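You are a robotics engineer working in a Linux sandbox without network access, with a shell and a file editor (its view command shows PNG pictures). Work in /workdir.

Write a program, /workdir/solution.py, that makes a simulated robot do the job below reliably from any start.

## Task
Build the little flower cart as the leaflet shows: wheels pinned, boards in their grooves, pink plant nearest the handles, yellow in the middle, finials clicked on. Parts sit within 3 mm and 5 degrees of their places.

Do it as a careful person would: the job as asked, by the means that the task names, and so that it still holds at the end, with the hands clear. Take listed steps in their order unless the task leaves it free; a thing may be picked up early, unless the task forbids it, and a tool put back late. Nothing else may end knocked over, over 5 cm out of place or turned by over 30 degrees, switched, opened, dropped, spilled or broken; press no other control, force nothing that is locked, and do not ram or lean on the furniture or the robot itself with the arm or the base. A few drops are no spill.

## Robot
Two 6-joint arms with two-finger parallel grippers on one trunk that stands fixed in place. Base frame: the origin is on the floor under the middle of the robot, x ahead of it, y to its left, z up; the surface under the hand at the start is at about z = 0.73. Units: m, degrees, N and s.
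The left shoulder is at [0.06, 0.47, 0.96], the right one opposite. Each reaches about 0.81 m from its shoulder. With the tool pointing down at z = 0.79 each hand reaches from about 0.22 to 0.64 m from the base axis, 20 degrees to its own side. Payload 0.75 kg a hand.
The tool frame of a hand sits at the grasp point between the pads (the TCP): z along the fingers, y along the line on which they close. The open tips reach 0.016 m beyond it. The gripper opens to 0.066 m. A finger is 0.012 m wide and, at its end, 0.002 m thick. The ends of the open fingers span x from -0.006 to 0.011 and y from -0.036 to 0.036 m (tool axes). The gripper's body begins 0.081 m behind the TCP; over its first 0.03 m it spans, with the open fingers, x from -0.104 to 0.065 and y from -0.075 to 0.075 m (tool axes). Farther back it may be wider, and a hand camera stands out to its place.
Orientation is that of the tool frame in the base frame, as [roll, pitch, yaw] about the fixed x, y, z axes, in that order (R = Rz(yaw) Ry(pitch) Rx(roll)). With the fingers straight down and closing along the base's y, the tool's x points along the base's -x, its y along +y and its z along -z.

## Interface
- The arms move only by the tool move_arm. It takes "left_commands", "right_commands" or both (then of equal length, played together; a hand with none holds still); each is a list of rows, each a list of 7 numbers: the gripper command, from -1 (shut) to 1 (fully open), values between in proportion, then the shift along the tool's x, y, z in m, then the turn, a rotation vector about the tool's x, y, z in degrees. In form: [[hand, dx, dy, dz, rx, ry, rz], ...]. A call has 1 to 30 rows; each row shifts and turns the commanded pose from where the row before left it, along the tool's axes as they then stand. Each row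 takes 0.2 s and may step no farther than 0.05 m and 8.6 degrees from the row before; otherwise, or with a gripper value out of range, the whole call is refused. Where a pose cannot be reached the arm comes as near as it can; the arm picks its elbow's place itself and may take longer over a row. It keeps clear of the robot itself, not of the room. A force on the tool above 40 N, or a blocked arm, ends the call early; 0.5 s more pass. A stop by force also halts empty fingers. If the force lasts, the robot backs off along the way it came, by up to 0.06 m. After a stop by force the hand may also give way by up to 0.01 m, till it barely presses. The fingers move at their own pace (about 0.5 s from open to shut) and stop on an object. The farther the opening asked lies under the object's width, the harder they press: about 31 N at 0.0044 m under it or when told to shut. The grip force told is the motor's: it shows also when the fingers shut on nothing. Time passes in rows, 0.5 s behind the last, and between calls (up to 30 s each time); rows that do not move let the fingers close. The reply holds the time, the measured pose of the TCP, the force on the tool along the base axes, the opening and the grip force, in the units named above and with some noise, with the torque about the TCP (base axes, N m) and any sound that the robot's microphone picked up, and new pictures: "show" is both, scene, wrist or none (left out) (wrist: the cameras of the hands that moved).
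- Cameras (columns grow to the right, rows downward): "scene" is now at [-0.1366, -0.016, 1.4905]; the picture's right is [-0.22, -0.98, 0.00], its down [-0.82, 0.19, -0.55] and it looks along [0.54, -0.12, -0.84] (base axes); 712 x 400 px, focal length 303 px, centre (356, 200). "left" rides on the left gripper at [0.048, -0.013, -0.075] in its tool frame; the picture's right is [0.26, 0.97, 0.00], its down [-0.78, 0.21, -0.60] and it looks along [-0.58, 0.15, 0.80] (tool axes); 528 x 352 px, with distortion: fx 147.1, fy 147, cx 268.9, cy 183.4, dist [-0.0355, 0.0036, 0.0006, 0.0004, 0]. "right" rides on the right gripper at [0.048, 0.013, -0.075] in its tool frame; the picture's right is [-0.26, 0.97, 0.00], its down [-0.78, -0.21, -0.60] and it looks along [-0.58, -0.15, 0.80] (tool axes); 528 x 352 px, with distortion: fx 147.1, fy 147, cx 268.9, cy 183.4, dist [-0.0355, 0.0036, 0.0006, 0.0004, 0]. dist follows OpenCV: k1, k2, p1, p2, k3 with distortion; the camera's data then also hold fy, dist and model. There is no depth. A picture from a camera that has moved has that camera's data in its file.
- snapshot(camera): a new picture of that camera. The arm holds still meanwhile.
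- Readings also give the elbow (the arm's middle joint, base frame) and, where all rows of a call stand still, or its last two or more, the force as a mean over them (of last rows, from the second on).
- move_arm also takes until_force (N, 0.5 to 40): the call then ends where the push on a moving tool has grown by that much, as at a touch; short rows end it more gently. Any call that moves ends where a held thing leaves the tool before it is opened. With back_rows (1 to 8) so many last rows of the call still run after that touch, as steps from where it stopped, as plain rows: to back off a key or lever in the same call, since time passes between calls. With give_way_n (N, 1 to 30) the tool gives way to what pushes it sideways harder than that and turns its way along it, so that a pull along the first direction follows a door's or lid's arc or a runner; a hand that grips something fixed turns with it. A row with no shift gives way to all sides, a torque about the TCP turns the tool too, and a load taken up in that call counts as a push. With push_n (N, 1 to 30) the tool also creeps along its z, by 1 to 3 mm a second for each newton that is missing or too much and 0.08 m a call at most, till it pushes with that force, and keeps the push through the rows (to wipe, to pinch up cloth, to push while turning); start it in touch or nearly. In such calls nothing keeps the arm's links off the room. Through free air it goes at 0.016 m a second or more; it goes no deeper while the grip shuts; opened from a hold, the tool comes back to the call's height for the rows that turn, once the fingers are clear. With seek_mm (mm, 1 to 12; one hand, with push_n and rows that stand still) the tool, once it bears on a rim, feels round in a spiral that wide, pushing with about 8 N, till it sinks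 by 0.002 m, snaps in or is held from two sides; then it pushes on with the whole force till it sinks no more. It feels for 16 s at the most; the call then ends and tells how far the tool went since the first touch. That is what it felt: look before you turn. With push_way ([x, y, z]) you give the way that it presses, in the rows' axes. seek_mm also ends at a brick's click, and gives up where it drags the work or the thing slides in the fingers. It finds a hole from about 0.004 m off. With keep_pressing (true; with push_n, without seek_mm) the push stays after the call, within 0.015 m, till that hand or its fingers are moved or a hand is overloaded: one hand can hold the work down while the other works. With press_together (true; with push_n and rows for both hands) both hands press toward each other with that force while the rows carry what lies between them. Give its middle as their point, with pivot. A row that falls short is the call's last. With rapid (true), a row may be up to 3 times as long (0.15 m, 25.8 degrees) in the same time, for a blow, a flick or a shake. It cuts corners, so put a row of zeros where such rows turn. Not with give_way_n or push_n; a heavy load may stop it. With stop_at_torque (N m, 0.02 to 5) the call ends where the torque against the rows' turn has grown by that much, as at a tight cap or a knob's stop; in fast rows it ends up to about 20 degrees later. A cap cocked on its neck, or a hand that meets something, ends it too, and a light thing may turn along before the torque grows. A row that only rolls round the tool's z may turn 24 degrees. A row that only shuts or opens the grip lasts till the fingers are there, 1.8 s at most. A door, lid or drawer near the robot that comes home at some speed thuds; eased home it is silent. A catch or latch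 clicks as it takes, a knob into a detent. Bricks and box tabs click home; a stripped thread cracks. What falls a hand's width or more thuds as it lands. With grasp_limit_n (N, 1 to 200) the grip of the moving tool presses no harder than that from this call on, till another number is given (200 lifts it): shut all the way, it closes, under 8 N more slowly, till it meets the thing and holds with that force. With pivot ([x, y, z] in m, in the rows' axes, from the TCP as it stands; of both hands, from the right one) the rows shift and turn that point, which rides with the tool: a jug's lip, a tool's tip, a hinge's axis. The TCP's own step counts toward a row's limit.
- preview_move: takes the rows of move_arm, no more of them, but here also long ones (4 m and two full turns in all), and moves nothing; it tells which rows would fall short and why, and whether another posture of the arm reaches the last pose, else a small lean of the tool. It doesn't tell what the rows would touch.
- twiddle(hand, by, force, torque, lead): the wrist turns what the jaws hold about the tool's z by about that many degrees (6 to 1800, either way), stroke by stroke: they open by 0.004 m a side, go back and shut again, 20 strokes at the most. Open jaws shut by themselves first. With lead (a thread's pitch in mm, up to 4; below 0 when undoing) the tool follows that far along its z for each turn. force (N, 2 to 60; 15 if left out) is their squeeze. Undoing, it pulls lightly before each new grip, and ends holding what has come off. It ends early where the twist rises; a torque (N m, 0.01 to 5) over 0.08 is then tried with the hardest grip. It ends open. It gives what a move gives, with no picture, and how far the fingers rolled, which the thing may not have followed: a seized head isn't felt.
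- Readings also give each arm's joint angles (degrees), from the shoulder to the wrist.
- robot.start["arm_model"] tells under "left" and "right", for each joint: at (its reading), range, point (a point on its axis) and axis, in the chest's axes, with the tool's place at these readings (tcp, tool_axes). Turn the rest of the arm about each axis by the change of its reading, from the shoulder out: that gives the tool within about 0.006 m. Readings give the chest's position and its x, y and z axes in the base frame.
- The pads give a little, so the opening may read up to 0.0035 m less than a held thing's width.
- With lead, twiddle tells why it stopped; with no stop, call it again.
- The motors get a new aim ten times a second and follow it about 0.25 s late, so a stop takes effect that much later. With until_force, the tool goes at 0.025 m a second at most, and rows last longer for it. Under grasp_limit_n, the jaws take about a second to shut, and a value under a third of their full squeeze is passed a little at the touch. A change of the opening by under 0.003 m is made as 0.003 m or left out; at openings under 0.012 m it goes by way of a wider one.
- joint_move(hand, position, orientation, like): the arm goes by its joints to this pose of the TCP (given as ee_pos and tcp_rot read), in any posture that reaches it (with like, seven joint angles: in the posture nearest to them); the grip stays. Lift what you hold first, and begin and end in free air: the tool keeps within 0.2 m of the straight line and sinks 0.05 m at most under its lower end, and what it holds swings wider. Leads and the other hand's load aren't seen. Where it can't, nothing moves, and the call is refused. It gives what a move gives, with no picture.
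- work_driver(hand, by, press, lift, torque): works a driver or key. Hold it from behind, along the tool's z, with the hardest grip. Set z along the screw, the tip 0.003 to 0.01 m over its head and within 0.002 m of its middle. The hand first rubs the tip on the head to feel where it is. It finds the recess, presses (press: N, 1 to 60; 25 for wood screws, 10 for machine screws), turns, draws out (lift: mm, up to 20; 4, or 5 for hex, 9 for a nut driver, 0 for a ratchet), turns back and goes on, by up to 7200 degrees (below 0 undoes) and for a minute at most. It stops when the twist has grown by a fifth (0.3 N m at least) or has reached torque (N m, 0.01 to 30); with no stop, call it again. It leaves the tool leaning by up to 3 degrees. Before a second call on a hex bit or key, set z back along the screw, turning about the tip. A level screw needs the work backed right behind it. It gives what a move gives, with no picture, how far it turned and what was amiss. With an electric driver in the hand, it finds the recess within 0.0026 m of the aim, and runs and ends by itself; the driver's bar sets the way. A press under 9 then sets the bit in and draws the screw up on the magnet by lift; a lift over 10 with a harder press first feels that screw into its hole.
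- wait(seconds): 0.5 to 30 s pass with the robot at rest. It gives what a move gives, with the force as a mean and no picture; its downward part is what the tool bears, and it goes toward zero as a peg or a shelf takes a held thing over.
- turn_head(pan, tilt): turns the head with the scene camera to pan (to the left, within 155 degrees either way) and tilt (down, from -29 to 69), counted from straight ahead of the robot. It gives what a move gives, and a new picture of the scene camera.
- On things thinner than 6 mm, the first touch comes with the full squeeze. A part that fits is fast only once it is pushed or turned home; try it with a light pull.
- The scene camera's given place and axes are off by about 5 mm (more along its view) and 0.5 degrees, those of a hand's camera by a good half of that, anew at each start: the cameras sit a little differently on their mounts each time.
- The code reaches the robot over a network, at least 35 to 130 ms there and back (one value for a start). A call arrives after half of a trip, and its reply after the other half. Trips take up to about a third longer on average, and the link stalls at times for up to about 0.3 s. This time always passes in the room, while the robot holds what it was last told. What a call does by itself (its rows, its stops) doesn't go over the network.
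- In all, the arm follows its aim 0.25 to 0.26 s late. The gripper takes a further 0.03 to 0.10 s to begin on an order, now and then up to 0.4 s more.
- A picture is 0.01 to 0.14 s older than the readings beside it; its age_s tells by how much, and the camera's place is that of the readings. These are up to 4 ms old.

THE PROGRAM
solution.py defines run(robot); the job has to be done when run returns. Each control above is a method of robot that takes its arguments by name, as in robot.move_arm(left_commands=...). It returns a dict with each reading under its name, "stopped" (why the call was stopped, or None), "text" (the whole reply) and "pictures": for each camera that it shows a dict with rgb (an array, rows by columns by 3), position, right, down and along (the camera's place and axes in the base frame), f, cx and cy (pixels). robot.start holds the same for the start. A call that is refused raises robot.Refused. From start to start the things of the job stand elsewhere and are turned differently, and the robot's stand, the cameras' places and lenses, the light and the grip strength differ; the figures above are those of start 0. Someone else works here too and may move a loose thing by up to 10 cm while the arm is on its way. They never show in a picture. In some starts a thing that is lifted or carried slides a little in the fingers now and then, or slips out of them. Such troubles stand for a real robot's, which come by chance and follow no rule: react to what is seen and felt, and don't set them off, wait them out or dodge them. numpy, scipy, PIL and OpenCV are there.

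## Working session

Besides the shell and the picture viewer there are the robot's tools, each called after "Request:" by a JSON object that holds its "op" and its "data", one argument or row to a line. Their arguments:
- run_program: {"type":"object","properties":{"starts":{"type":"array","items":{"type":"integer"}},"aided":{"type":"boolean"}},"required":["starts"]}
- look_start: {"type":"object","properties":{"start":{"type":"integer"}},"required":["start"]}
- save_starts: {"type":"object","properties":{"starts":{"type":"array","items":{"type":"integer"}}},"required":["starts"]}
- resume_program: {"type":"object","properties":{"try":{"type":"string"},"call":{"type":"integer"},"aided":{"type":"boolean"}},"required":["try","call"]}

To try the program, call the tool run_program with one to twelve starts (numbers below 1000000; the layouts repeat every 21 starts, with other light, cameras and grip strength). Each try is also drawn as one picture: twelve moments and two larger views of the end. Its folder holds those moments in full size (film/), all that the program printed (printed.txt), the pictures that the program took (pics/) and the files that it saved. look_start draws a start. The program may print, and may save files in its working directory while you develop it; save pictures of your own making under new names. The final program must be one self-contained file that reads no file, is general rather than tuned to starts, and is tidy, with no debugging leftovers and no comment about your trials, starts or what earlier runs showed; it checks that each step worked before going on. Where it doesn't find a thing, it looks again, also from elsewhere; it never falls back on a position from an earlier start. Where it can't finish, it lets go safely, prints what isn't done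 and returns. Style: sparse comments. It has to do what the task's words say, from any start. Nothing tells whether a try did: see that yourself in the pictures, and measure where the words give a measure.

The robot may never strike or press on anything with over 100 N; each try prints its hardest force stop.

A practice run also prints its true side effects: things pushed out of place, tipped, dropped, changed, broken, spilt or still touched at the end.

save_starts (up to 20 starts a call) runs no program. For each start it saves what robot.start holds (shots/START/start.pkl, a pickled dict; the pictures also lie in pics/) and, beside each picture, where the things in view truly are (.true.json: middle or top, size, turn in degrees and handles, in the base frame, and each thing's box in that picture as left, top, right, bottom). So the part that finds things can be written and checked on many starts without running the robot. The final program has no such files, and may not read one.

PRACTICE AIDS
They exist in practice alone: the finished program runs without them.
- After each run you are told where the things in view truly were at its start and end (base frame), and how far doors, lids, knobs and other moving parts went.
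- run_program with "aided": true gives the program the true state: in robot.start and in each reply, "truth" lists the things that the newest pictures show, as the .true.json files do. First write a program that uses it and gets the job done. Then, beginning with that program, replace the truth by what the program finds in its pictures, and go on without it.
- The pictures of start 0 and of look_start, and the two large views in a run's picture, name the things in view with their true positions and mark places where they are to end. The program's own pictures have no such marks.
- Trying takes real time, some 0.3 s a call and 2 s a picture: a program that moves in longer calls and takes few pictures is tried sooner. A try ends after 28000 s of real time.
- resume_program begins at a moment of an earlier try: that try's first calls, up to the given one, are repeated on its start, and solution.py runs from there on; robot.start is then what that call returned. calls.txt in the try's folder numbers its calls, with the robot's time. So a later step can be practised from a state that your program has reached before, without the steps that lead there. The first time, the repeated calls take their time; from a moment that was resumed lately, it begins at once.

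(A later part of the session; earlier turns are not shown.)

View /workdir/runs/011_start2/film.png

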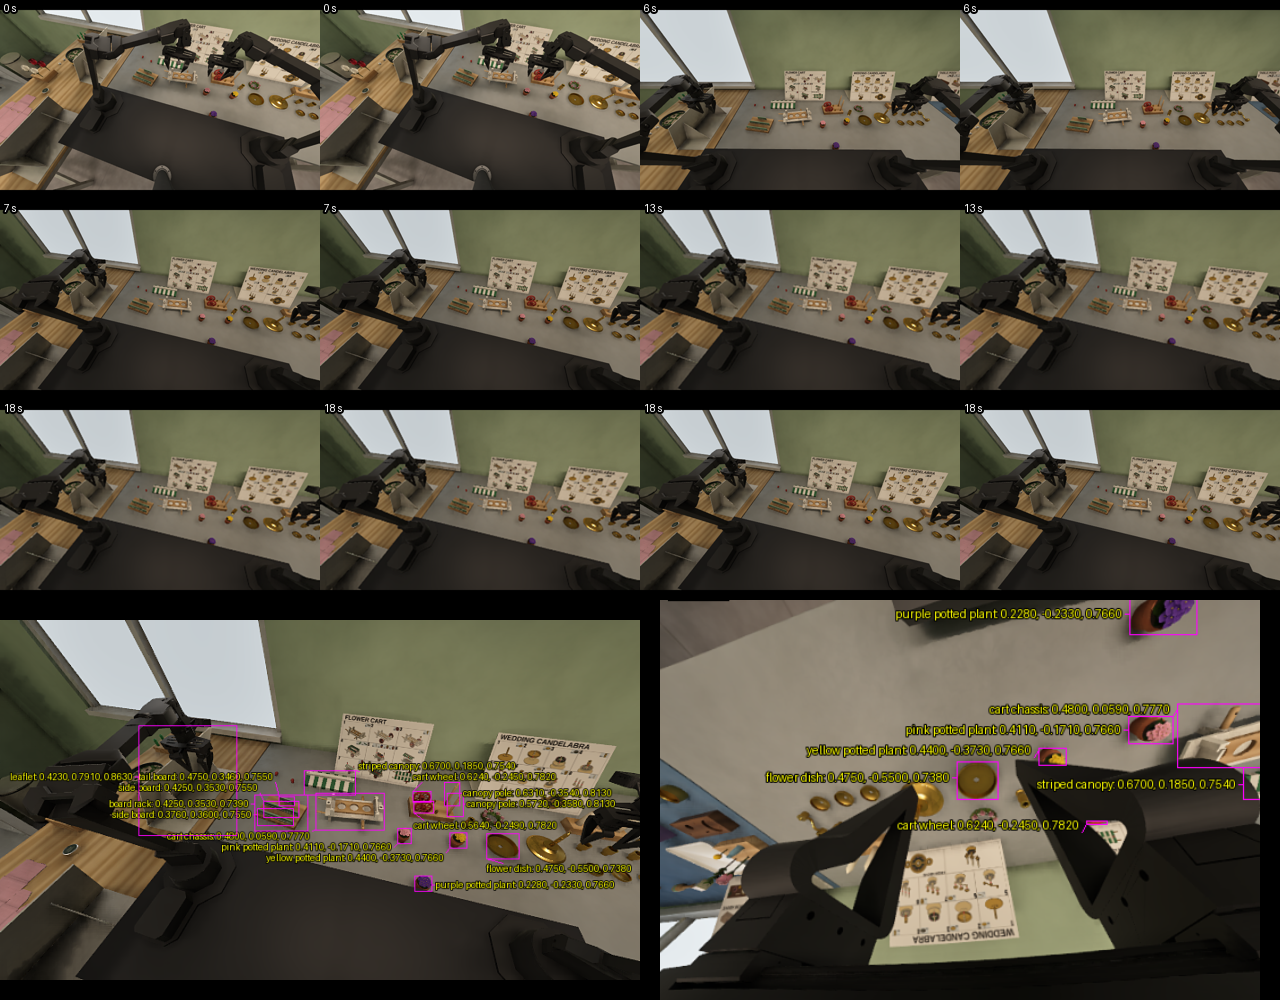

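```bash
cd /workdir; ls dev; wc -l dev/*.py; cat dev/10_math.py dev/20_solid.py
```

```text
10_math.py
20_solid.py
25_edges.py
30_shapes.py
40_world.py
45_search.py
50_arm.py
55_plan.py
ba.py
ba0.pkl
ba1.pkl
ba2.pkl
base0.py
base1.py
cams0.pkl
ed.py
ident.py
kin.py
lib.py
mont.py
old_edges.py
old_solid.py
p0.py
shapes0.py
stat.pkl
t1.py
t10.py
t2.py
t3.py
t4.py
t5.py
t6.py
t7.py
t8.py
t9.py
zoom.py
   106 dev/10_math.py
   279 dev/20_solid.py
   154 dev/25_edges.py
    79 dev/30_shapes.py
   102 dev/40_world.py
   169 dev/45_search.py
   171 dev/50_arm.py
   169 dev/55_plan.py
    41 dev/ba.py
    33 dev/base0.py
    49 dev/base1.py
     7 dev/ed.py
    35 dev/ident.py
    40 dev/kin.py
    40 dev/lib.py
    12 dev/mont.py
   186 dev/old_edges.py
   228 dev/old_solid.py
    15 dev/p0.py
    71 dev/shapes0.py
     8 dev/t1.py
    20 dev/t10.py
    14 dev/t2.py
    14 dev/t3.py
    38 dev/t4.py
     9 dev/t5.py
    18 dev/t6.py
    46 dev/t7.py
    30 dev/t8.py
    47 dev/t9.py
    21 dev/zoom.py
  2251 total
"""Builds the flower cart: wheels, linch pins, boards, poles and plants, canopy, finials.

Every part has a solid model. The models are fitted to the edges in the pictures, which
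gives the parts' places and the arms' true postures; all moves are planned on these models.
"""
import functools
import itertools

import cv2
import numpy as np
from scipy.spatial.transform import Rotation

MM = 0.001
DEG = np.pi / 180
TABLE = 0.73
EX, EY, EZ = np.eye(3)


def unit(v):
    v = np.asarray(v, float)
    return v / np.maximum(np.linalg.norm(v, axis=-1, keepdims=True), 1e-12)


def cross(a, b):
    a, b = np.asarray(a), np.asarray(b)
    return np.stack([a[..., 1] * b[..., 2] - a[..., 2] * b[..., 1], a[..., 2] * b[..., 0] - a[..., 0] * b[..., 2],
                     a[..., 0] * b[..., 1] - a[..., 1] * b[..., 0]], -1)


def skew(v):
    return np.array([[0, -v[2], v[1]], [v[2], 0, -v[0]], [-v[1], v[0], 0]])


def turn(rotvec):
    angle = np.linalg.norm(rotvec)
    if angle < 1e-12:
        return np.eye(3)
    k = skew(np.asarray(rotvec) / angle)
    return np.eye(3) + np.sin(angle) * k + (1 - np.cos(angle)) * k @ k


def rotvec(R):
    return Rotation.from_matrix(R[:3, :3]).as_rotvec()


def rx(deg):
    c, s = np.cos(deg * DEG), np.sin(deg * DEG)
    return np.array([[1, 0, 0], [0, c, -s], [0, s, c]])


def ry(deg):
    c, s = np.cos(deg * DEG), np.sin(deg * DEG)
    return np.array([[c, 0, s], [0, 1, 0], [-s, 0, c]])


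def rz(deg):
    c, s = np.cos(deg * DEG), np.sin(deg * DEG)
    return np.array([[c, -s, 0], [s, c, 0], [0, 0, 1]])


def pose(p=(0, 0, 0), R=np.eye(3)):
    T = np.eye(4)
    T[:3, :3], T[:3, 3] = R, p
    return T


def inv(T):
    return pose(-T[:3, :3].T @ T[:3, 3], T[:3, :3].T)


def put(T, points):
    return np.asarray(points) @ T[:3, :3].T + T[:3, 3]


def shifted(T, by):
    return pose(T[:3, 3] + by, T[:3, :3])


def nudged(T, d):
    """T shifted by d[:3] and turned by d[3:] about its own origin, in the parent's axes."""
    return pose(T[:3, 3] + d[:3], turn(d[3:6]) @ T[:3, :3])


def offset(A, B):
    """The nudge that takes A to B."""
    return np.r_[B[:3, 3] - A[:3, 3], rotvec(B[:3, :3] @ A[:3, :3].T)]


def frame(z, x_hint=None):
    z = unit(z)
    if x_hint is None or np.linalg.norm(cross(z, x_hint)) < 1e-6:
        x_hint = EX if abs(z[0]) < 0.9 else EY
    y = unit(cross(z, x_hint))
    return np.stack([cross(y, z), y, z], 1)


def angle(a, b):
    return np.arccos(np.clip(unit(a) @ unit(b), -1, 1)) / DEG


def heading(v):
    return np.arctan2(v[1], v[0]) / DEG


def wrap(deg, period=360):
    return (deg + period / 2) % period - period / 2


# ---------------------------------------------------------------- solid models (sizes in mm)

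(UNKNOWN, GREY, WHITE, WOOD, RED, BRASS, SAGE, GREEN, CLAY, PINK, YELLOW, PURPLE, DARK, BLACK) = range(14)
COLOURS = np.array([(120, 120, 112), (128, 127, 122), (194, 188, 176), (150, 116, 77), (135, 44, 37), (140, 105, 35),
                    (106, 128, 100), (56, 98, 62), (135, 70, 43), (205, 137, 146), (205, 168, 38), (85, 47, 124),
                    (42, 42, 28), (32, 32, 32)], float)
CORNERS = np.array(list(itertools.product((0, 1), repeat=3)))
FACES = [np.flatnonzero(CORNERS[:, axis] == end) for axis in range(3) for end in (0, 1)]
RIBS = [(i, j) for i, j in itertools.combinations(range(8), 2) if abs(CORNERS[i] - CORNERS[j]).sum() == 1]


class Block:
    """Joins two rectangles (z, x0, x1, y0, y1). `cuts` are solids taken out of it."""

    def __init__(self, colour, near, far, T=np.eye(4), cuts=(), edges=True):
        self.colour, self.cuts, self.edges = colour, cuts, edges
        self.hull = put(T, np.array([(s[1 + i], s[3 + j], s[0]) for s in (near, far) for i in (0, 1) for j in (0, 1)]) * MM)
        quads = self.hull[FACES]
        normals = unit(cross(quads[:, 0] - quads[:, 3], quads[:, 1] - quads[:, 2]))
        self.normals = normals * np.sign((normals * (quads.mean(1) - self.hull.mean(0))).sum(1))[:, None]
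        self.levels = (self.normals * quads[:, 0]).sum(1)

    def creases(self, step):
        return [stretch(self.hull[i], self.hull[j], step) for i, j in RIBS]

    def contours(self, eye, step):
        return []

    @staticmethod
    def pack(solids):
        return np.array([s.normals for s in solids]), np.array([s.levels for s in solids])

    @staticmethod
    def spans(eye, rays, normals, levels):
        rate = (rays @ normals.transpose(2, 1, 0).reshape(3, -1)).reshape(len(rays), 6, len(levels))
        t = (levels - normals @ eye).T / np.where(rate == 0, 1e-12, rate)
        return np.where(rate < 0, t, -np.inf).max(1), np.where(rate < 0, np.inf, t).min(1)

    @staticmethod
    def distance(points, normals, levels):
        d = (points @ normals.transpose(2, 1, 0).reshape(3, -1)).reshape(len(points), 3, 2, len(levels))
        d = (d - levels.T.reshape(3, 2, -1)).max(2)
        return np.sqrt((np.maximum(d, 0) ** 2).sum(1)) + np.minimum(d.max(1), 0)

    @staticmethod
    def normal(at, normals, levels):
        return normals[np.arange(len(at)), ((normals * at[:, None]).sum(-1) - levels).argmax(1)]


def box(colour, xs, ys, zs, **more):
    return Block(colour, (zs[0], *xs, *ys), (zs[1], *xs, *ys), **more)


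class Cone:
    """A frustum from a to b with radii r0 and r1."""

    def __init__(self, colour, a, b, r0, r1=None, cuts=(), edges=True):
        self.colour, self.cuts, self.edges = colour, cuts, edges
        a, b = np.multiply(a, MM), np.multiply(b, MM)
        self.T, self.length = pose(a, frame(b - a)), np.linalg.norm(b - a)
        self.r0, self.r1 = r0 * MM, (r0 if r1 is None else r1) * MM
        self.hull = put(self.T, np.concatenate([ring(r * 1.09, z, 8)[0] for r, z in ((self.r0, 0), (self.r1, self.length))]))

    def creases(self, step):
        rings = [ring(r, z, max(10, int(6.3 * r / step))) for r, z in ((self.r0, 0), (self.r1, self.length))]
        return [(put(self.T, p), t @ self.T[:3, :3].T) for p, t in rings]

    def contours(self, eye, step):
        e = put(inv(self.T), eye)
        c = np.clip((self.r0 + (self.r1 - self.r0) / self.length * e[2]) / max(np.hypot(*e[:2]), 1e-6), -1, 1)
        ways = [rz(heading(e) + sign * np.arccos(c) / DEG)[:, 0] for sign in (1, -1)]
        return [stretch(put(self.T, u * self.r0), put(self.T, u * self.r1 + EZ * self.length), step) for u in ways]

    @staticmethod
    def pack(solids):
        return [np.array(x) for x in zip(*((s.T[:3, 3], s.T[:3, 2], s.length, s.r0, (s.r1 - s.r0) / s.length) for s in solids))]

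    @staticmethod
    def spans(eye, rays, base, axis, length, r0, slope):
        o = eye - base
        oz, dz = (o * axis).sum(1), rays @ axis.T
        dz = np.where(abs(dz) < 1e-9, 1e-9, dz)
        r, dr = r0 + slope * oz, slope * dz
        a, b = 1 - dz * dz - dr * dr, rays @ o.T - oz * dz - r * dr
        a = np.where(abs(a) < 1e-12, 1e-12, a)
        disc = b * b - a * ((o * o).sum(1) - oz * oz - r * r)
        root = np.sqrt(abs(disc))
        lo = np.where((a < 0) & (dr <= 0), -np.inf, (-b - root) / a)
        hi = np.where((a < 0) & (dr > 0), np.inf, (-b + root) / a)
        t0, t1 = -oz / dz, (length - oz) / dz
        return np.where(disc > 0, np.maximum(lo, np.minimum(t0, t1)), np.inf), np.minimum(hi, np.maximum(t0, t1))

    @staticmethod
    def distance(points, base, axis, length, r0, slope):
        z = points @ axis.T - (base * axis).sum(1)
        square = (points ** 2).sum(1)[:, None] - 2 * points @ base.T + (base ** 2).sum(1) - z * z
        side, end = np.sqrt(abs(square)) - r0 - slope * np.clip(z, 0, length), np.maximum(-z, z - length)
        return np.hypot(np.maximum(side, 0), np.maximum(end, 0)) + np.minimum(np.maximum(side, end), 0)

    @staticmethod
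    def normal(at, base, axis, length, r0, slope):
        z = ((at - base) * axis).sum(1, keepdims=True)
        side = unit(unit(at - base - z * axis) - slope[:, None] * axis)
        return np.where(z < 1e-6, -axis, np.where(z > length[:, None] - 1e-6, axis, side))


class Ball:
    def __init__(self, colour, centre, r, edges=True):
        self.colour, self.cuts, self.edges = colour, (), edges
        self.centre, self.r = np.multiply(centre, MM), r * MM
        self.hull = self.centre + np.r_[np.eye(3), -np.eye(3), unit(CORNERS - 0.5)] * self.r

    def creases(self, step):
        return []

    def contours(self, eye, step):
        r, far, R = self.r, np.linalg.norm(eye - self.centre), frame(eye - self.centre)
        p, t = ring(r * np.sqrt(max(1 - (r / far) ** 2, 0)), r * r / far, max(16, int(6.3 * r / step)))
        return [(self.centre + p @ R.T, t @ R.T)]

    @staticmethod
    def pack(solids):
        return np.array([s.centre for s in solids]), np.array([s.r for s in solids])

    @staticmethod
    def spans(eye, rays, centre, r):
        b = rays @ (eye - centre).T
        disc = b * b - ((eye - centre) ** 2).sum(1) + r * r
        return np.where(disc > 0, -b - np.sqrt(abs(disc)), np.inf), -b + np.sqrt(abs(disc))

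    @staticmethod
    def distance(points, centre, r):
        return np.linalg.norm(points[:, None] - centre, axis=-1) - r

    @staticmethod
    def normal(at, centre, r):
        return unit(at - centre)


def lathe(colour, profile, **more):
    """Cones along z through a profile of (z, r)."""
    return [Cone(colour, (0, 0, z0), (0, 0, z1), r0, r1, **more)
            for (z0, r0), (z1, r1) in zip(profile, profile[1:]) if z0 != z1]


def ring(r, z, n):
    a = (np.arange(n) + 0.5) * 2 * np.pi / n
    c, s, o = np.cos(a), np.sin(a), np.zeros(n)
    return np.stack([r * c, r * s, o + z], 1), np.stack([-s, c, o], 1)


def stretch(a, b, step):
    n = max(1, int(np.linalg.norm(b - a) / step + 0.37))
    t = (np.arange(n)[:, None] + 0.5) / n
    return a + t * (b - a), np.repeat(unit(b - a)[None], n, 0)


def grouped(solids):
    kinds = [(kind, [i for i, s in enumerate(solids) if isinstance(s, kind)]) for kind in (Block, Cone, Ball)]
    return [(kind, np.array(k), kind.pack([solids[i] for i in k])) for kind, k in kinds if k]


class Shape:
    """A union of solids; `marks` are closed curves that show as edges on it."""

    def __init__(self, solids, marks=()):
        self.solids, self.marks, self.outlines = solids, marks, {}
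        self.all = solids + list({id(c): c for s in solids for c in s.cuts}.values())
        self.cut_by = [(i, self.all.index(c)) for i, s in enumerate(solids) for c in s.cuts]
        self.groups, self.filled = grouped(self.all), grouped(solids)
        self.colour = np.array([s.colour for s in self.all])
        self.hull = np.concatenate([s.hull for s in solids])
        self.low, self.high = self.hull.min(0), self.hull.max(0)
        self.centre = (self.low + self.high) / 2
        self.radius = np.linalg.norm(self.hull - self.centre, axis=1).max() + MM

    def cast(self, eye, rays):
        """Distance, colour and normal where rays from eye first meet the shape."""
        n, m = len(rays), len(self.solids)
        t0, t1 = np.empty((2, n, len(self.all)))
        for kind, k, data in self.groups:
            t0[:, k], t1[:, k] = kind.spans(eye, rays, *data)
        t0[t0 > t1] = np.inf
        t, face = t0[:, :m].copy(), np.tile(np.arange(m), (n, 1))
        for i, c in self.cut_by * 2:
            inside = (t0[:, c] - 1e-6 <= t[:, i]) & (t[:, i] < t1[:, c])
            t[inside, i], face[inside, i] = t1[inside, c], c
        t[(t > t1[:, :m] - 1e-5) | (t < 0.002)] = np.inf
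        first = t.argmin(1)
        t, face, normal = t[np.arange(n), first], face[np.arange(n), first], np.zeros((n, 3))
        for kind, k, data in self.groups:
            hit = np.flatnonzero(np.isin(face, k) & (t < np.inf))
            normal[hit] = kind.normal(eye + rays[hit] * t[hit, None], *(x[np.searchsorted(k, face[hit])] for x in data))
        return t, self.colour[face], normal * np.where(face == first, 1, -1)[:, None]

    def outline(self, eye, step):
        """Points and tangents on all edges and on the round solids' contours as seen from eye."""
        if step not in self.outlines:
            lines = [(np.zeros((0, 3)),) * 2] + [line for s in self.all if s.edges for line in s.creases(step)]
            lines += [(loop * MM, unit(np.roll(loop, -1, 0) - np.roll(loop, 1, 0))) for loop in self.marks]
            self.outlines[step] = [np.concatenate(x) for x in zip(*lines)]
        lines = [self.outlines[step]] + [line for s in self.solids if s.edges for line in s.contours(eye, step)]
        return [np.concatenate(x) for x in zip(*lines)]

    def distance(self, points):
        """How far each point lies outside the shape; holes count as filled."""
        return np.min([kind.distance(points, *data).min(1) for kind, _, data in self.filled], 0)


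def cast(bodies, eye, rays):
    """What rays from eye meet among (shape, pose) bodies on the table: distance, colour, normal, body."""
    t = np.where(rays[:, 2] < -1e-6, (TABLE - 2e-4 - eye[2]) / np.minimum(rays[:, 2], -1e-6), 9.0)
    colour, normal = np.where(t < 1.6, GREY, UNKNOWN), np.tile(EZ, (len(rays), 1))
    which = np.full(len(rays), -1)
    for i, (shape, T) in enumerate(bodies):
        to = put(T, shape.centre) - eye
        along = rays @ to
        k = np.flatnonzero((to @ to - along ** 2 < shape.radius ** 2) & (along > -shape.radius))
        if len(k):
            ti, ci, ni = shape.cast(put(inv(T), eye), rays[k] @ T[:3, :3])
            near = ti < t[k]
            k = k[near]
            t[k], colour[k], normal[k], which[k] = ti[near], ci[near], ni[near] @ T[:3, :3].T, i
    return t, colour, normal, which


# ---------------------------------------------------------------- pictures

class View:
    """A picture with its lens; points are given in the camera's axes (right, down, along)."""

    def __init__(self, picture):
        self.rgb = np.asarray(picture['rgb'])[..., :3].astype(np.float32)
        self.f = np.array([picture['f'], picture.get('fy', picture['f'])], float)
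        self.c = np.array([picture['cx'], picture['cy']], float) - 0.5
        self.dist = np.array(picture.get('dist', np.zeros(5)), float)
        R = np.stack([picture['right'], picture['down'], picture['along']], 1)
        self.told = pose(picture['position'], Rotation.from_matrix(R).as_matrix())
        self.size = np.array(self.rgb.shape[1::-1])
        self.log = cv2.GaussianBlur(np.log(self.rgb + 25), (0, 0), 0.6)
        self.linear = (self.rgb / 255) ** 2.2
        self.blurred = {}

    def slopes(self, blur):
        if blur not in self.blurred:
            image = cv2.GaussianBlur(self.log, (0, 0), blur)
            self.blurred[blur] = [cv2.Sobel(image, -1, *way, scale=0.25 * blur) for way in ((1, 0), (0, 1))]
        return self.blurred[blur]

    def warp(self, xy):
        k1, k2, p1, p2, k3 = self.dist
        x, y = xy[..., 0], xy[..., 1]
        r2 = np.minimum(x * x + y * y, 7)
        k = 1 + r2 * (k1 + r2 * (k2 + r2 * k3))
        return np.stack([x * k + 2 * p1 * x * y + p2 * (r2 + 2 * x * x),
                         y * k + p1 * (r2 + 2 * y * y) + 2 * p2 * x * y], -1)

    def project(self, points):
        return self.warp(points[..., :2] / np.maximum(points[..., 2:], 1e-3)) * self.f + self.c

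    def rays(self, pixels):
        target = (np.asarray(pixels, float) - self.c) / self.f
        xy = target.copy()
        for _ in range(8 if self.dist.any() else 0):
            xy += 1.08 * (target - self.warp(xy))
        return unit(np.concatenate([xy, np.ones_like(xy[..., :1])], -1))

    def shows(self, points, border=3):
        uv = self.project(points)
        return (points[..., 2] > 0.01) & ((uv > border) & (uv < self.size - 1 - border)).all(-1)

    @staticmethod
    def sample(image, uv):
        flat = uv.reshape(-1, 2).astype(np.float32)
        flat = np.r_[flat, np.zeros((-len(flat) % 512 or 512, 2), np.float32)].reshape(-1, 512, 2)
        out = cv2.remap(image, flat, None, cv2.INTER_LINEAR, borderMode=cv2.BORDER_REPLICATE)
        return out.reshape((-1,) + image.shape[2:])[:uv.size // 2].reshape(uv.shape[:-1] + image.shape[2:])
```

```bash
cd /workdir; cat dev/25_edges.py dev/30_shapes.py
```

```text
# ---------------------------------------------------------------- model edges against picture edges

def shade(colour, normal):
    return np.log(COLOURS[colour] * (0.63 + 0.37 * normal[..., 2:]) + 25)


class Edges:
    """The visible edge points of one of the bodies, with the step in colour expected across each."""

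    def __init__(self, view, cam, bodies, wanted):
        (shape, T), eye = bodies[wanted], cam[:3, 3]
        far = max(np.linalg.norm(put(T, shape.centre) - eye), 0.08)
        step = 2.0 ** (round(2 * np.log2(3 * far / view.f[0])) / 2)
        local, tangent = shape.outline(put(inv(T), eye), step)
        p = put(inv(cam) @ T, local)
        uv = view.project(p)
        run = (view.project(put(inv(cam) @ T, local + tangent * 1e-4)) - uv) * step / 1e-4
        keep = view.shows(p) & (np.linalg.norm(run, axis=1) > 0.3)
        local, uv, run, far = local[keep], uv[keep], run[keep], np.linalg.norm(p[keep], axis=1)
        normal = unit(run) @ [[0, 1], [-1, 0]]

        def look(k, side):
            at = np.r_[uv[k] - side * normal[k], uv[k] + side * normal[k]]
            return zip(*(np.split(x, 2) for x in cast(bodies, eye, view.rays(at) @ cam[:3, :3].T)))

        (ta, ca, na, wa), (tb, cb, nb, wb) = look(slice(None), 0.06)
        slack = 0.001 + far * 0.012
        on = ((wa == wanted) & (abs(ta - far) < slack)) | ((wb == wanted) & (abs(tb - far) < slack))
        marked = (ca != cb) | (abs(ta - tb) > 0.004) | ((na * nb).sum(1) < 0.75)
        k = np.flatnonzero(on & marked & (np.minimum(ta, tb) > far - slack) & ((ca != BLACK) | (cb != BLACK)))
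        (_, ca2, na2, _), (_, cb2, nb2, _) = look(k, 1.7)
        ca, cb, na, nb = ca[k], cb[k], na[k], nb[k]
        clean = (ca == ca2) & (cb == cb2) & ((na * na2).sum(1) > 0.45) & ((nb * nb2).sum(1) > 0.45)
        change = shade(cb, np.where(clean[:, None], nb2, nb)) - shade(ca, np.where(clean[:, None], na2, na))
        light = change.mean(1, keepdims=True)
        hue, unknown = change - light, (ca * cb == UNKNOWN) & (np.maximum(ca, cb) != BLACK)
        tint = np.linalg.norm(hue, axis=1)
        self.either = np.where(unknown, tint < 0.25, (tint < 0.12) & (abs(light[:, 0]) < 0.2))
        self.way = unit(np.where(self.either[:, None], 1, hue + 0.3 * light * ~unknown[:, None]))
        self.expected = np.maximum((change * self.way).sum(1), 0.2)
        self.weight = np.minimum(np.linalg.norm(run[k], axis=1) / 3, 1) * np.where(clean, 1, 0.3) / (1 + self.either)
        self.local, self.uv, self.normal = local[k], uv[k], normal[k]

    def match(self, view, reach):
        """Three candidate offsets (px along the normal) for each point, and their strengths."""
        steps, n = np.arange(-2 * reach - 1, 2 * reach + 2) / 2, self.normal[:, None]
        at = self.uv[:, None] + n * steps[:, None]
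        s = ((view.sample(view.log, at + n) - view.sample(view.log, at - n)) * self.way[:, None]).sum(-1)
        s = np.where(self.either[:, None], abs(s), s)
        s = s / (abs(s) + 0.35 * self.expected[:, None])
        peak = np.where((s[:, 1:-1] >= s[:, :-2]) & (s[:, 1:-1] > s[:, 2:]), s[:, 1:-1], 0)
        best = np.argsort(-peak, 1)[:, :3]
        strength, where = np.take_along_axis(peak, best, 1), steps[1:-1][best]
        fine = where[..., None] + np.arange(-5, 6) / 2
        raw = view.sample(view.linear, self.uv[:, None, None] + n[:, None] * fine[..., None])
        slope = ((raw[:, :, 4:] - raw[:, :, :-4]) * (raw[:, :, 8:9] - raw[:, :, 2:3])).sum(-1)
        j = slope[..., 1:-1].argmax(-1)[..., None]
        a, b, c = (np.take_along_axis(slope, j + i, -1)[..., 0] for i in range(3))
        sub = np.clip(0.5 * (a - c) / np.minimum(a - 2 * b + c, -1e-12), -1, 1)
        return where + (j[..., 0] - 2 + sub) / 2, np.where(strength > 0.3, strength, 0)


class Fit:
    """Nudges a camera and a body (twelve numbers y, prior covariance `spread`) till the edges agree.

    `riders` are the bodies that move with the camera. `match` is the share of the edges that was found.
    """

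    def __init__(self, view, cam, bodies, wanted, spread, riders=()):
        self.view, self.cam, self.bodies, self.wanted, self.riders = view, cam, bodies, wanted, riders
        self.spread = self.after = spread + 1e-12 * np.eye(12)
        self.firm, self.y = np.linalg.inv(self.spread), np.zeros(12)
        self.match = self.score = self.vague = 0.0
        self.trace()

    def placed(self, y):
        return nudged(self.cam, y[:6]), nudged(self.bodies[self.wanted][1], y[6:])

    def trace(self):
        cam, T = self.placed(self.y)
        bodies = [(shape, T if i == self.wanted else cam @ inv(self.cam) @ U if i in self.riders else U)
                  for i, (shape, U) in enumerate(self.bodies)]
        self.edges = Edges(self.view, cam, bodies, self.wanted)
        self.seen = self.edges.weight.sum()

    def pixels(self, y):
        """Where the edge points fall for y, and how they move with it."""
        cam, T = self.placed(y)
        points = put(T, self.edges.local)
        p = put(inv(cam), points)
        uv = self.view.project(p)
        D = np.stack([self.view.project(p + 1e-5 * axis) - uv for axis in cam[:3, :3]], -1) / 1e-5
        swing = [cross((points - U[:3, 3])[:, None], D) for U in (cam, T)]
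        return uv, np.concatenate([-D, -swing[0], D, swing[1]], -1)

    def refine(self, y, reach, scales):
        """Robust least squares on the picture's edges within reach (px); returns y and its score."""
        e = self.edges
        e.uv = self.pixels(y)[0]
        found, strength = e.match(self.view, reach)
        rows = np.arange(len(found))
        for scale in scales:
            uv, J = self.pixels(y)
            J = (J * e.normal[..., None]).sum(1)
            miss = found - ((uv - e.uv) * e.normal).sum(1)[:, None]
            like = strength ** 2 / (1 + (miss / scale) ** 2) ** 2
            best = like.argmax(1)
            self.miss, self.like = miss[rows, best], like[rows, best]
            w = e.weight * self.like / max(scale, 0.6) ** 2 / (1 + self.seen / 150)
            self.after = np.linalg.inv(self.firm + (J.T * w) @ J)
            y = y + self.after @ (J.T @ (w * self.miss) - self.firm @ y)
        return y, (e.weight * self.like).sum() - 0.5 * y @ self.firm @ y

    def guesses(self, tries):
        """A few well separated values of y that suit the picture, by an annealed random search."""
        rng, e = np.random.default_rng(1), self.edges
        k = rng.choice(len(e.uv), min(len(e.uv), 200), replace=False, p=e.weight / self.seen)
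        uv, J = self.pixels(self.y)
        root = np.linalg.cholesky(self.spread)
        across = (J[k] * e.normal[k][..., None]).sum(1) @ root / np.sqrt(len(k))
        _, size, modes = np.linalg.svd(across, full_matrices=False)
        self.vague = size[0]
        if size[0] < 1:
            return []
        size, root = size[size > 0.4], root @ modes[size > 0.4].T
        move = (J[k] @ root).reshape(-1, len(size))
        probe = (e.normal[k][:, :, None] * e.way[k][:, None]).reshape(-1, 6).astype(np.float32)
        z = rng.normal(size=(int(tries * min(1, size[0] / 6)), len(size))) * 1.3
        for blur in (3.0, 2.0, 1.5, 1.0)[2 * int(size[0] < 3):]:
            at = uv[k] + (z @ move.T).reshape(len(z), -1, 2)
            s = sum(np.einsum('ijk,jk->ij', self.view.sample(g, at), probe[:, 3 * i:3 * i + 3])
                    for i, g in enumerate(self.view.slopes(blur)))
            s = np.where(e.either[k], abs(s), s)
            score = (s / (abs(s) + 0.35 * e.expected[k])).mean(1) - 0.004 * (z * z).sum(1)
            rest, kept = z[np.argsort(-score)[:300]], []
            while len(rest) and len(kept) < 8 * blur:
                kept.append(rest[0])
                rest = rest[np.linalg.norm((rest - rest[0]) * size, axis=1) > 1.2 * blur]
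            z = np.repeat(kept, 30, 0)
            jitter = rng.normal(size=z.shape) * np.minimum(0.5 * blur / size, 0.7)
            z += jitter * (np.arange(len(z)) % 30 > 0)[:, None]
        return [root @ z for z in kept[:4]]

    def run(self, tries):
        if self.seen > 2:
            trials = [self.refine(self.refine(y, 4, (2.5, 1.5))[0], 2, (1, 0.8)) for y in [self.y] + self.guesses(tries)]
            self.y = max(trials, key=lambda trial: trial[1])[0]
            self.trace()
        if self.seen > 2:
            self.y, self.score = self.refine(self.y, 3, (1.2, 0.8, 0.6, 0.5))
            self.match = np.average((self.like > 0.04) & (abs(self.miss) < 0.8), weights=self.edges.weight ** 2)
        return self


# ---------------------------------------------------------------- the kit and the robot as solids

def chassis():
    """Origin on the table under the deck's middle; the handles point along -x."""
    seats = [Cone(WOOD, (x, 0, 56), (x, 0, 64), 18.1) for x in (-53, 0, 53)]
    pin_holes = [Cone(DARK, (40, y, 30), (40, y, 48), 2.5, edges=False) for y in (-80.8, 80.8)]
    solids = [box(WHITE, (-119, 119), (-50, 50), (48, 56)), box(WOOD, (-81, 81), (-32, 32), (56, 64), cuts=seats),
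              box(WHITE, (87, 93), (-38.5, 38.5), (56, 94)), box(WHITE, (31, 49), (-49.8, 49.8), (30, 48)),
              Cone(WOOD, (40, -89, 39), (40, 89, 39), 6, cuts=pin_holes)]
    marks, a = [], np.arange(12) * np.pi / 6
    for s in (-1, 1):
        solids += [box(WHITE, (s * 100, s * 118), (-11, 11), (56, 80), cuts=[
                       Cone(DARK, (s * 109, 0, 56), (s * 109, 0, 78.7), 5.4),
                       Cone(WHITE, (s * 109, 0, 78.7), (s * 109, 0, 80), 5.4, 6.7, edges=False)]),
                   Cone(WOOD, (-119, s * 38, 52), (-160, s * 38, 58.5), 4),
                   box(WHITE, (-106, -94), (s * 30, s * 42), (0, 48)),
                   box(WHITE, (34, 46), (s * 28, s * 34), (0, 30), edges=False),
                   Cone(WOOD, (40, s * 89, 39), (40, s * 92, 39), 6, 3.8)]
        marks.append(np.c_[40 + 2.5 * np.cos(a), s * 80.8 + 2.5 * np.sin(a), 39 + np.sqrt(36 - (2.5 * np.cos(a)) ** 2)])
        for t in (-1, 1):
            solids.append(box(WHITE, (s * 82, s * 98), (t * 34, t * 50), (56, 90), cuts=[
                box(DARK, (s * 82, s * 86.6), (t * 38.6, t * 45.4), (56, 90)),
                box(DARK, (s * 86.6, s * 93.4), (t * 34, t * 38.6), (56, 90))]))
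    return Shape(solids, marks)


def wheel():
    bore = [Cone(DARK, (0, 0, -11), (0, 0, 11), 6.4, edges=False)]
    bore += [Cone(DARK, (0, 0, s * 9.6), (0, 0, s * 11), 6.4, 7.8, edges=False) for s in (-1, 1)]
    rim = Cone(RED, (0, 0, -4), (0, 0, 4), 36.6, cuts=[Cone(RED, (0, 0, -4), (0, 0, 4), 29)])
    return Shape([rim] + lathe(RED, [(-11, 10), (0, 12.6), (11, 10)], cuts=bore))


def board(half):
    return Shape([box(SAGE, (-half, half), (-3, 3), (-19, 19)),
                  box(WHITE, (7.5 - half, half - 7.5), (-3.1, 3.1), (-2.3, 2.3))])


def plant(colour):
    soil = [Cone(DARK, (0, 0, 40), (0, 0, 43.5), 20.5)]
    return Shape([*lathe(CLAY, [(0, 16.3), (32, 21.2)]), Cone(CLAY, (0, 0, 32), (0, 0, 43.5), 23, cuts=soil),
                  *lathe(DARK, [(40, 12), (55, 17)], edges=False),
                  *lathe(colour, [(55, 20.5), (63, 18.5), (71, 7)], edges=False)])


def canopy():
    solids = [box(WHITE, (-121, 121), (-9, 9), (33, 49),
                  cuts=[Cone(DARK, (x, 0, 33), (x, 0, 49), 3.6) for x in (-109, 109)])]
    for s, k in itertools.product((-1, 1), range(11)):
        colour, xs = (GREEN, WHITE)[k % 2], (22 * k - 121, 22 * k - 99)
        slope = pose((0, 0, 41.3 * MM), rz(90 - 90 * s) @ rx(-25.5))
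        solids += [box(colour, xs, (9, 61), (-2, 0), T=slope), box(colour, xs, (s * 53, s * 55), (0, 15), edges=False)]
    return Shape(solids)


def finger(s):
    """In the tool's axes, with the jaws shut."""
    sections = [(16, -1.65, 8.45, -0.1, 1.74), (-36, -20.7, 18.6, 5.24, 24.8), (-44, -23, 26, 6, 25.5),
                (-58, -25, 28, 7, 27), (-81, -23, 22, 8, 27)]
    sections = [(z, x0, x1, s * y0, s * y1) for z, x0, x1, y0, y1 in sections]
    return Shape([Block(BLACK, a, b, edges=a[0] > 0) for a, b in zip(sections, sections[1:])])


CHASSIS, WHEEL, CANOPY = chassis(), wheel(), canopy()
SIDE_BOARD, TAIL_BOARD = board(86), board(38)
PLANTS = {'pink': plant(PINK), 'yellow': plant(YELLOW), 'purple': plant(PURPLE)}
PIN = Shape(lathe(BRASS, [(-19, 2), (0, 2), (0, 6), (16, 6)]))
POLE = Shape(lathe(WOOD, [(0, 5), (130, 5), (130, 3.2), (150.5, 3.2), (154, 1.6)]))
FINIAL = Shape([Ball(RED, (0, 0, 3), 9.2), Cone(RED, (0, 0, -12), (0, 0, -2), 6.8)])
BOARD_RACK = Shape([box(WOOD, (-97.5, 97.5), (-65, 65), (0, 18))])
WHEEL_RACK = Shape([box(WOOD, (-90, 90), (-50, 50), (0, 27))])
LEAFLET = Shape([box(WHITE, (0, 3), (-210, 210), (0, 280), T=pose(R=ry(20)))])
FINGERS = finger(-1), finger(1)
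PALM = Shape([box(BLACK, (-104, 65), (-75, 75), (-135, -81), edges=False),
              Cone(BLACK, (0, 0, -135), (0, 0, -235), 50, edges=False)])
LINK = Shape([Cone(BLACK, (0, 0, -30), (0, 0, 330), 42, edges=False)])
PLINTH = Shape([box(BLACK, (-300, 210), (-650, 650), (0, 100), edges=False)])
```

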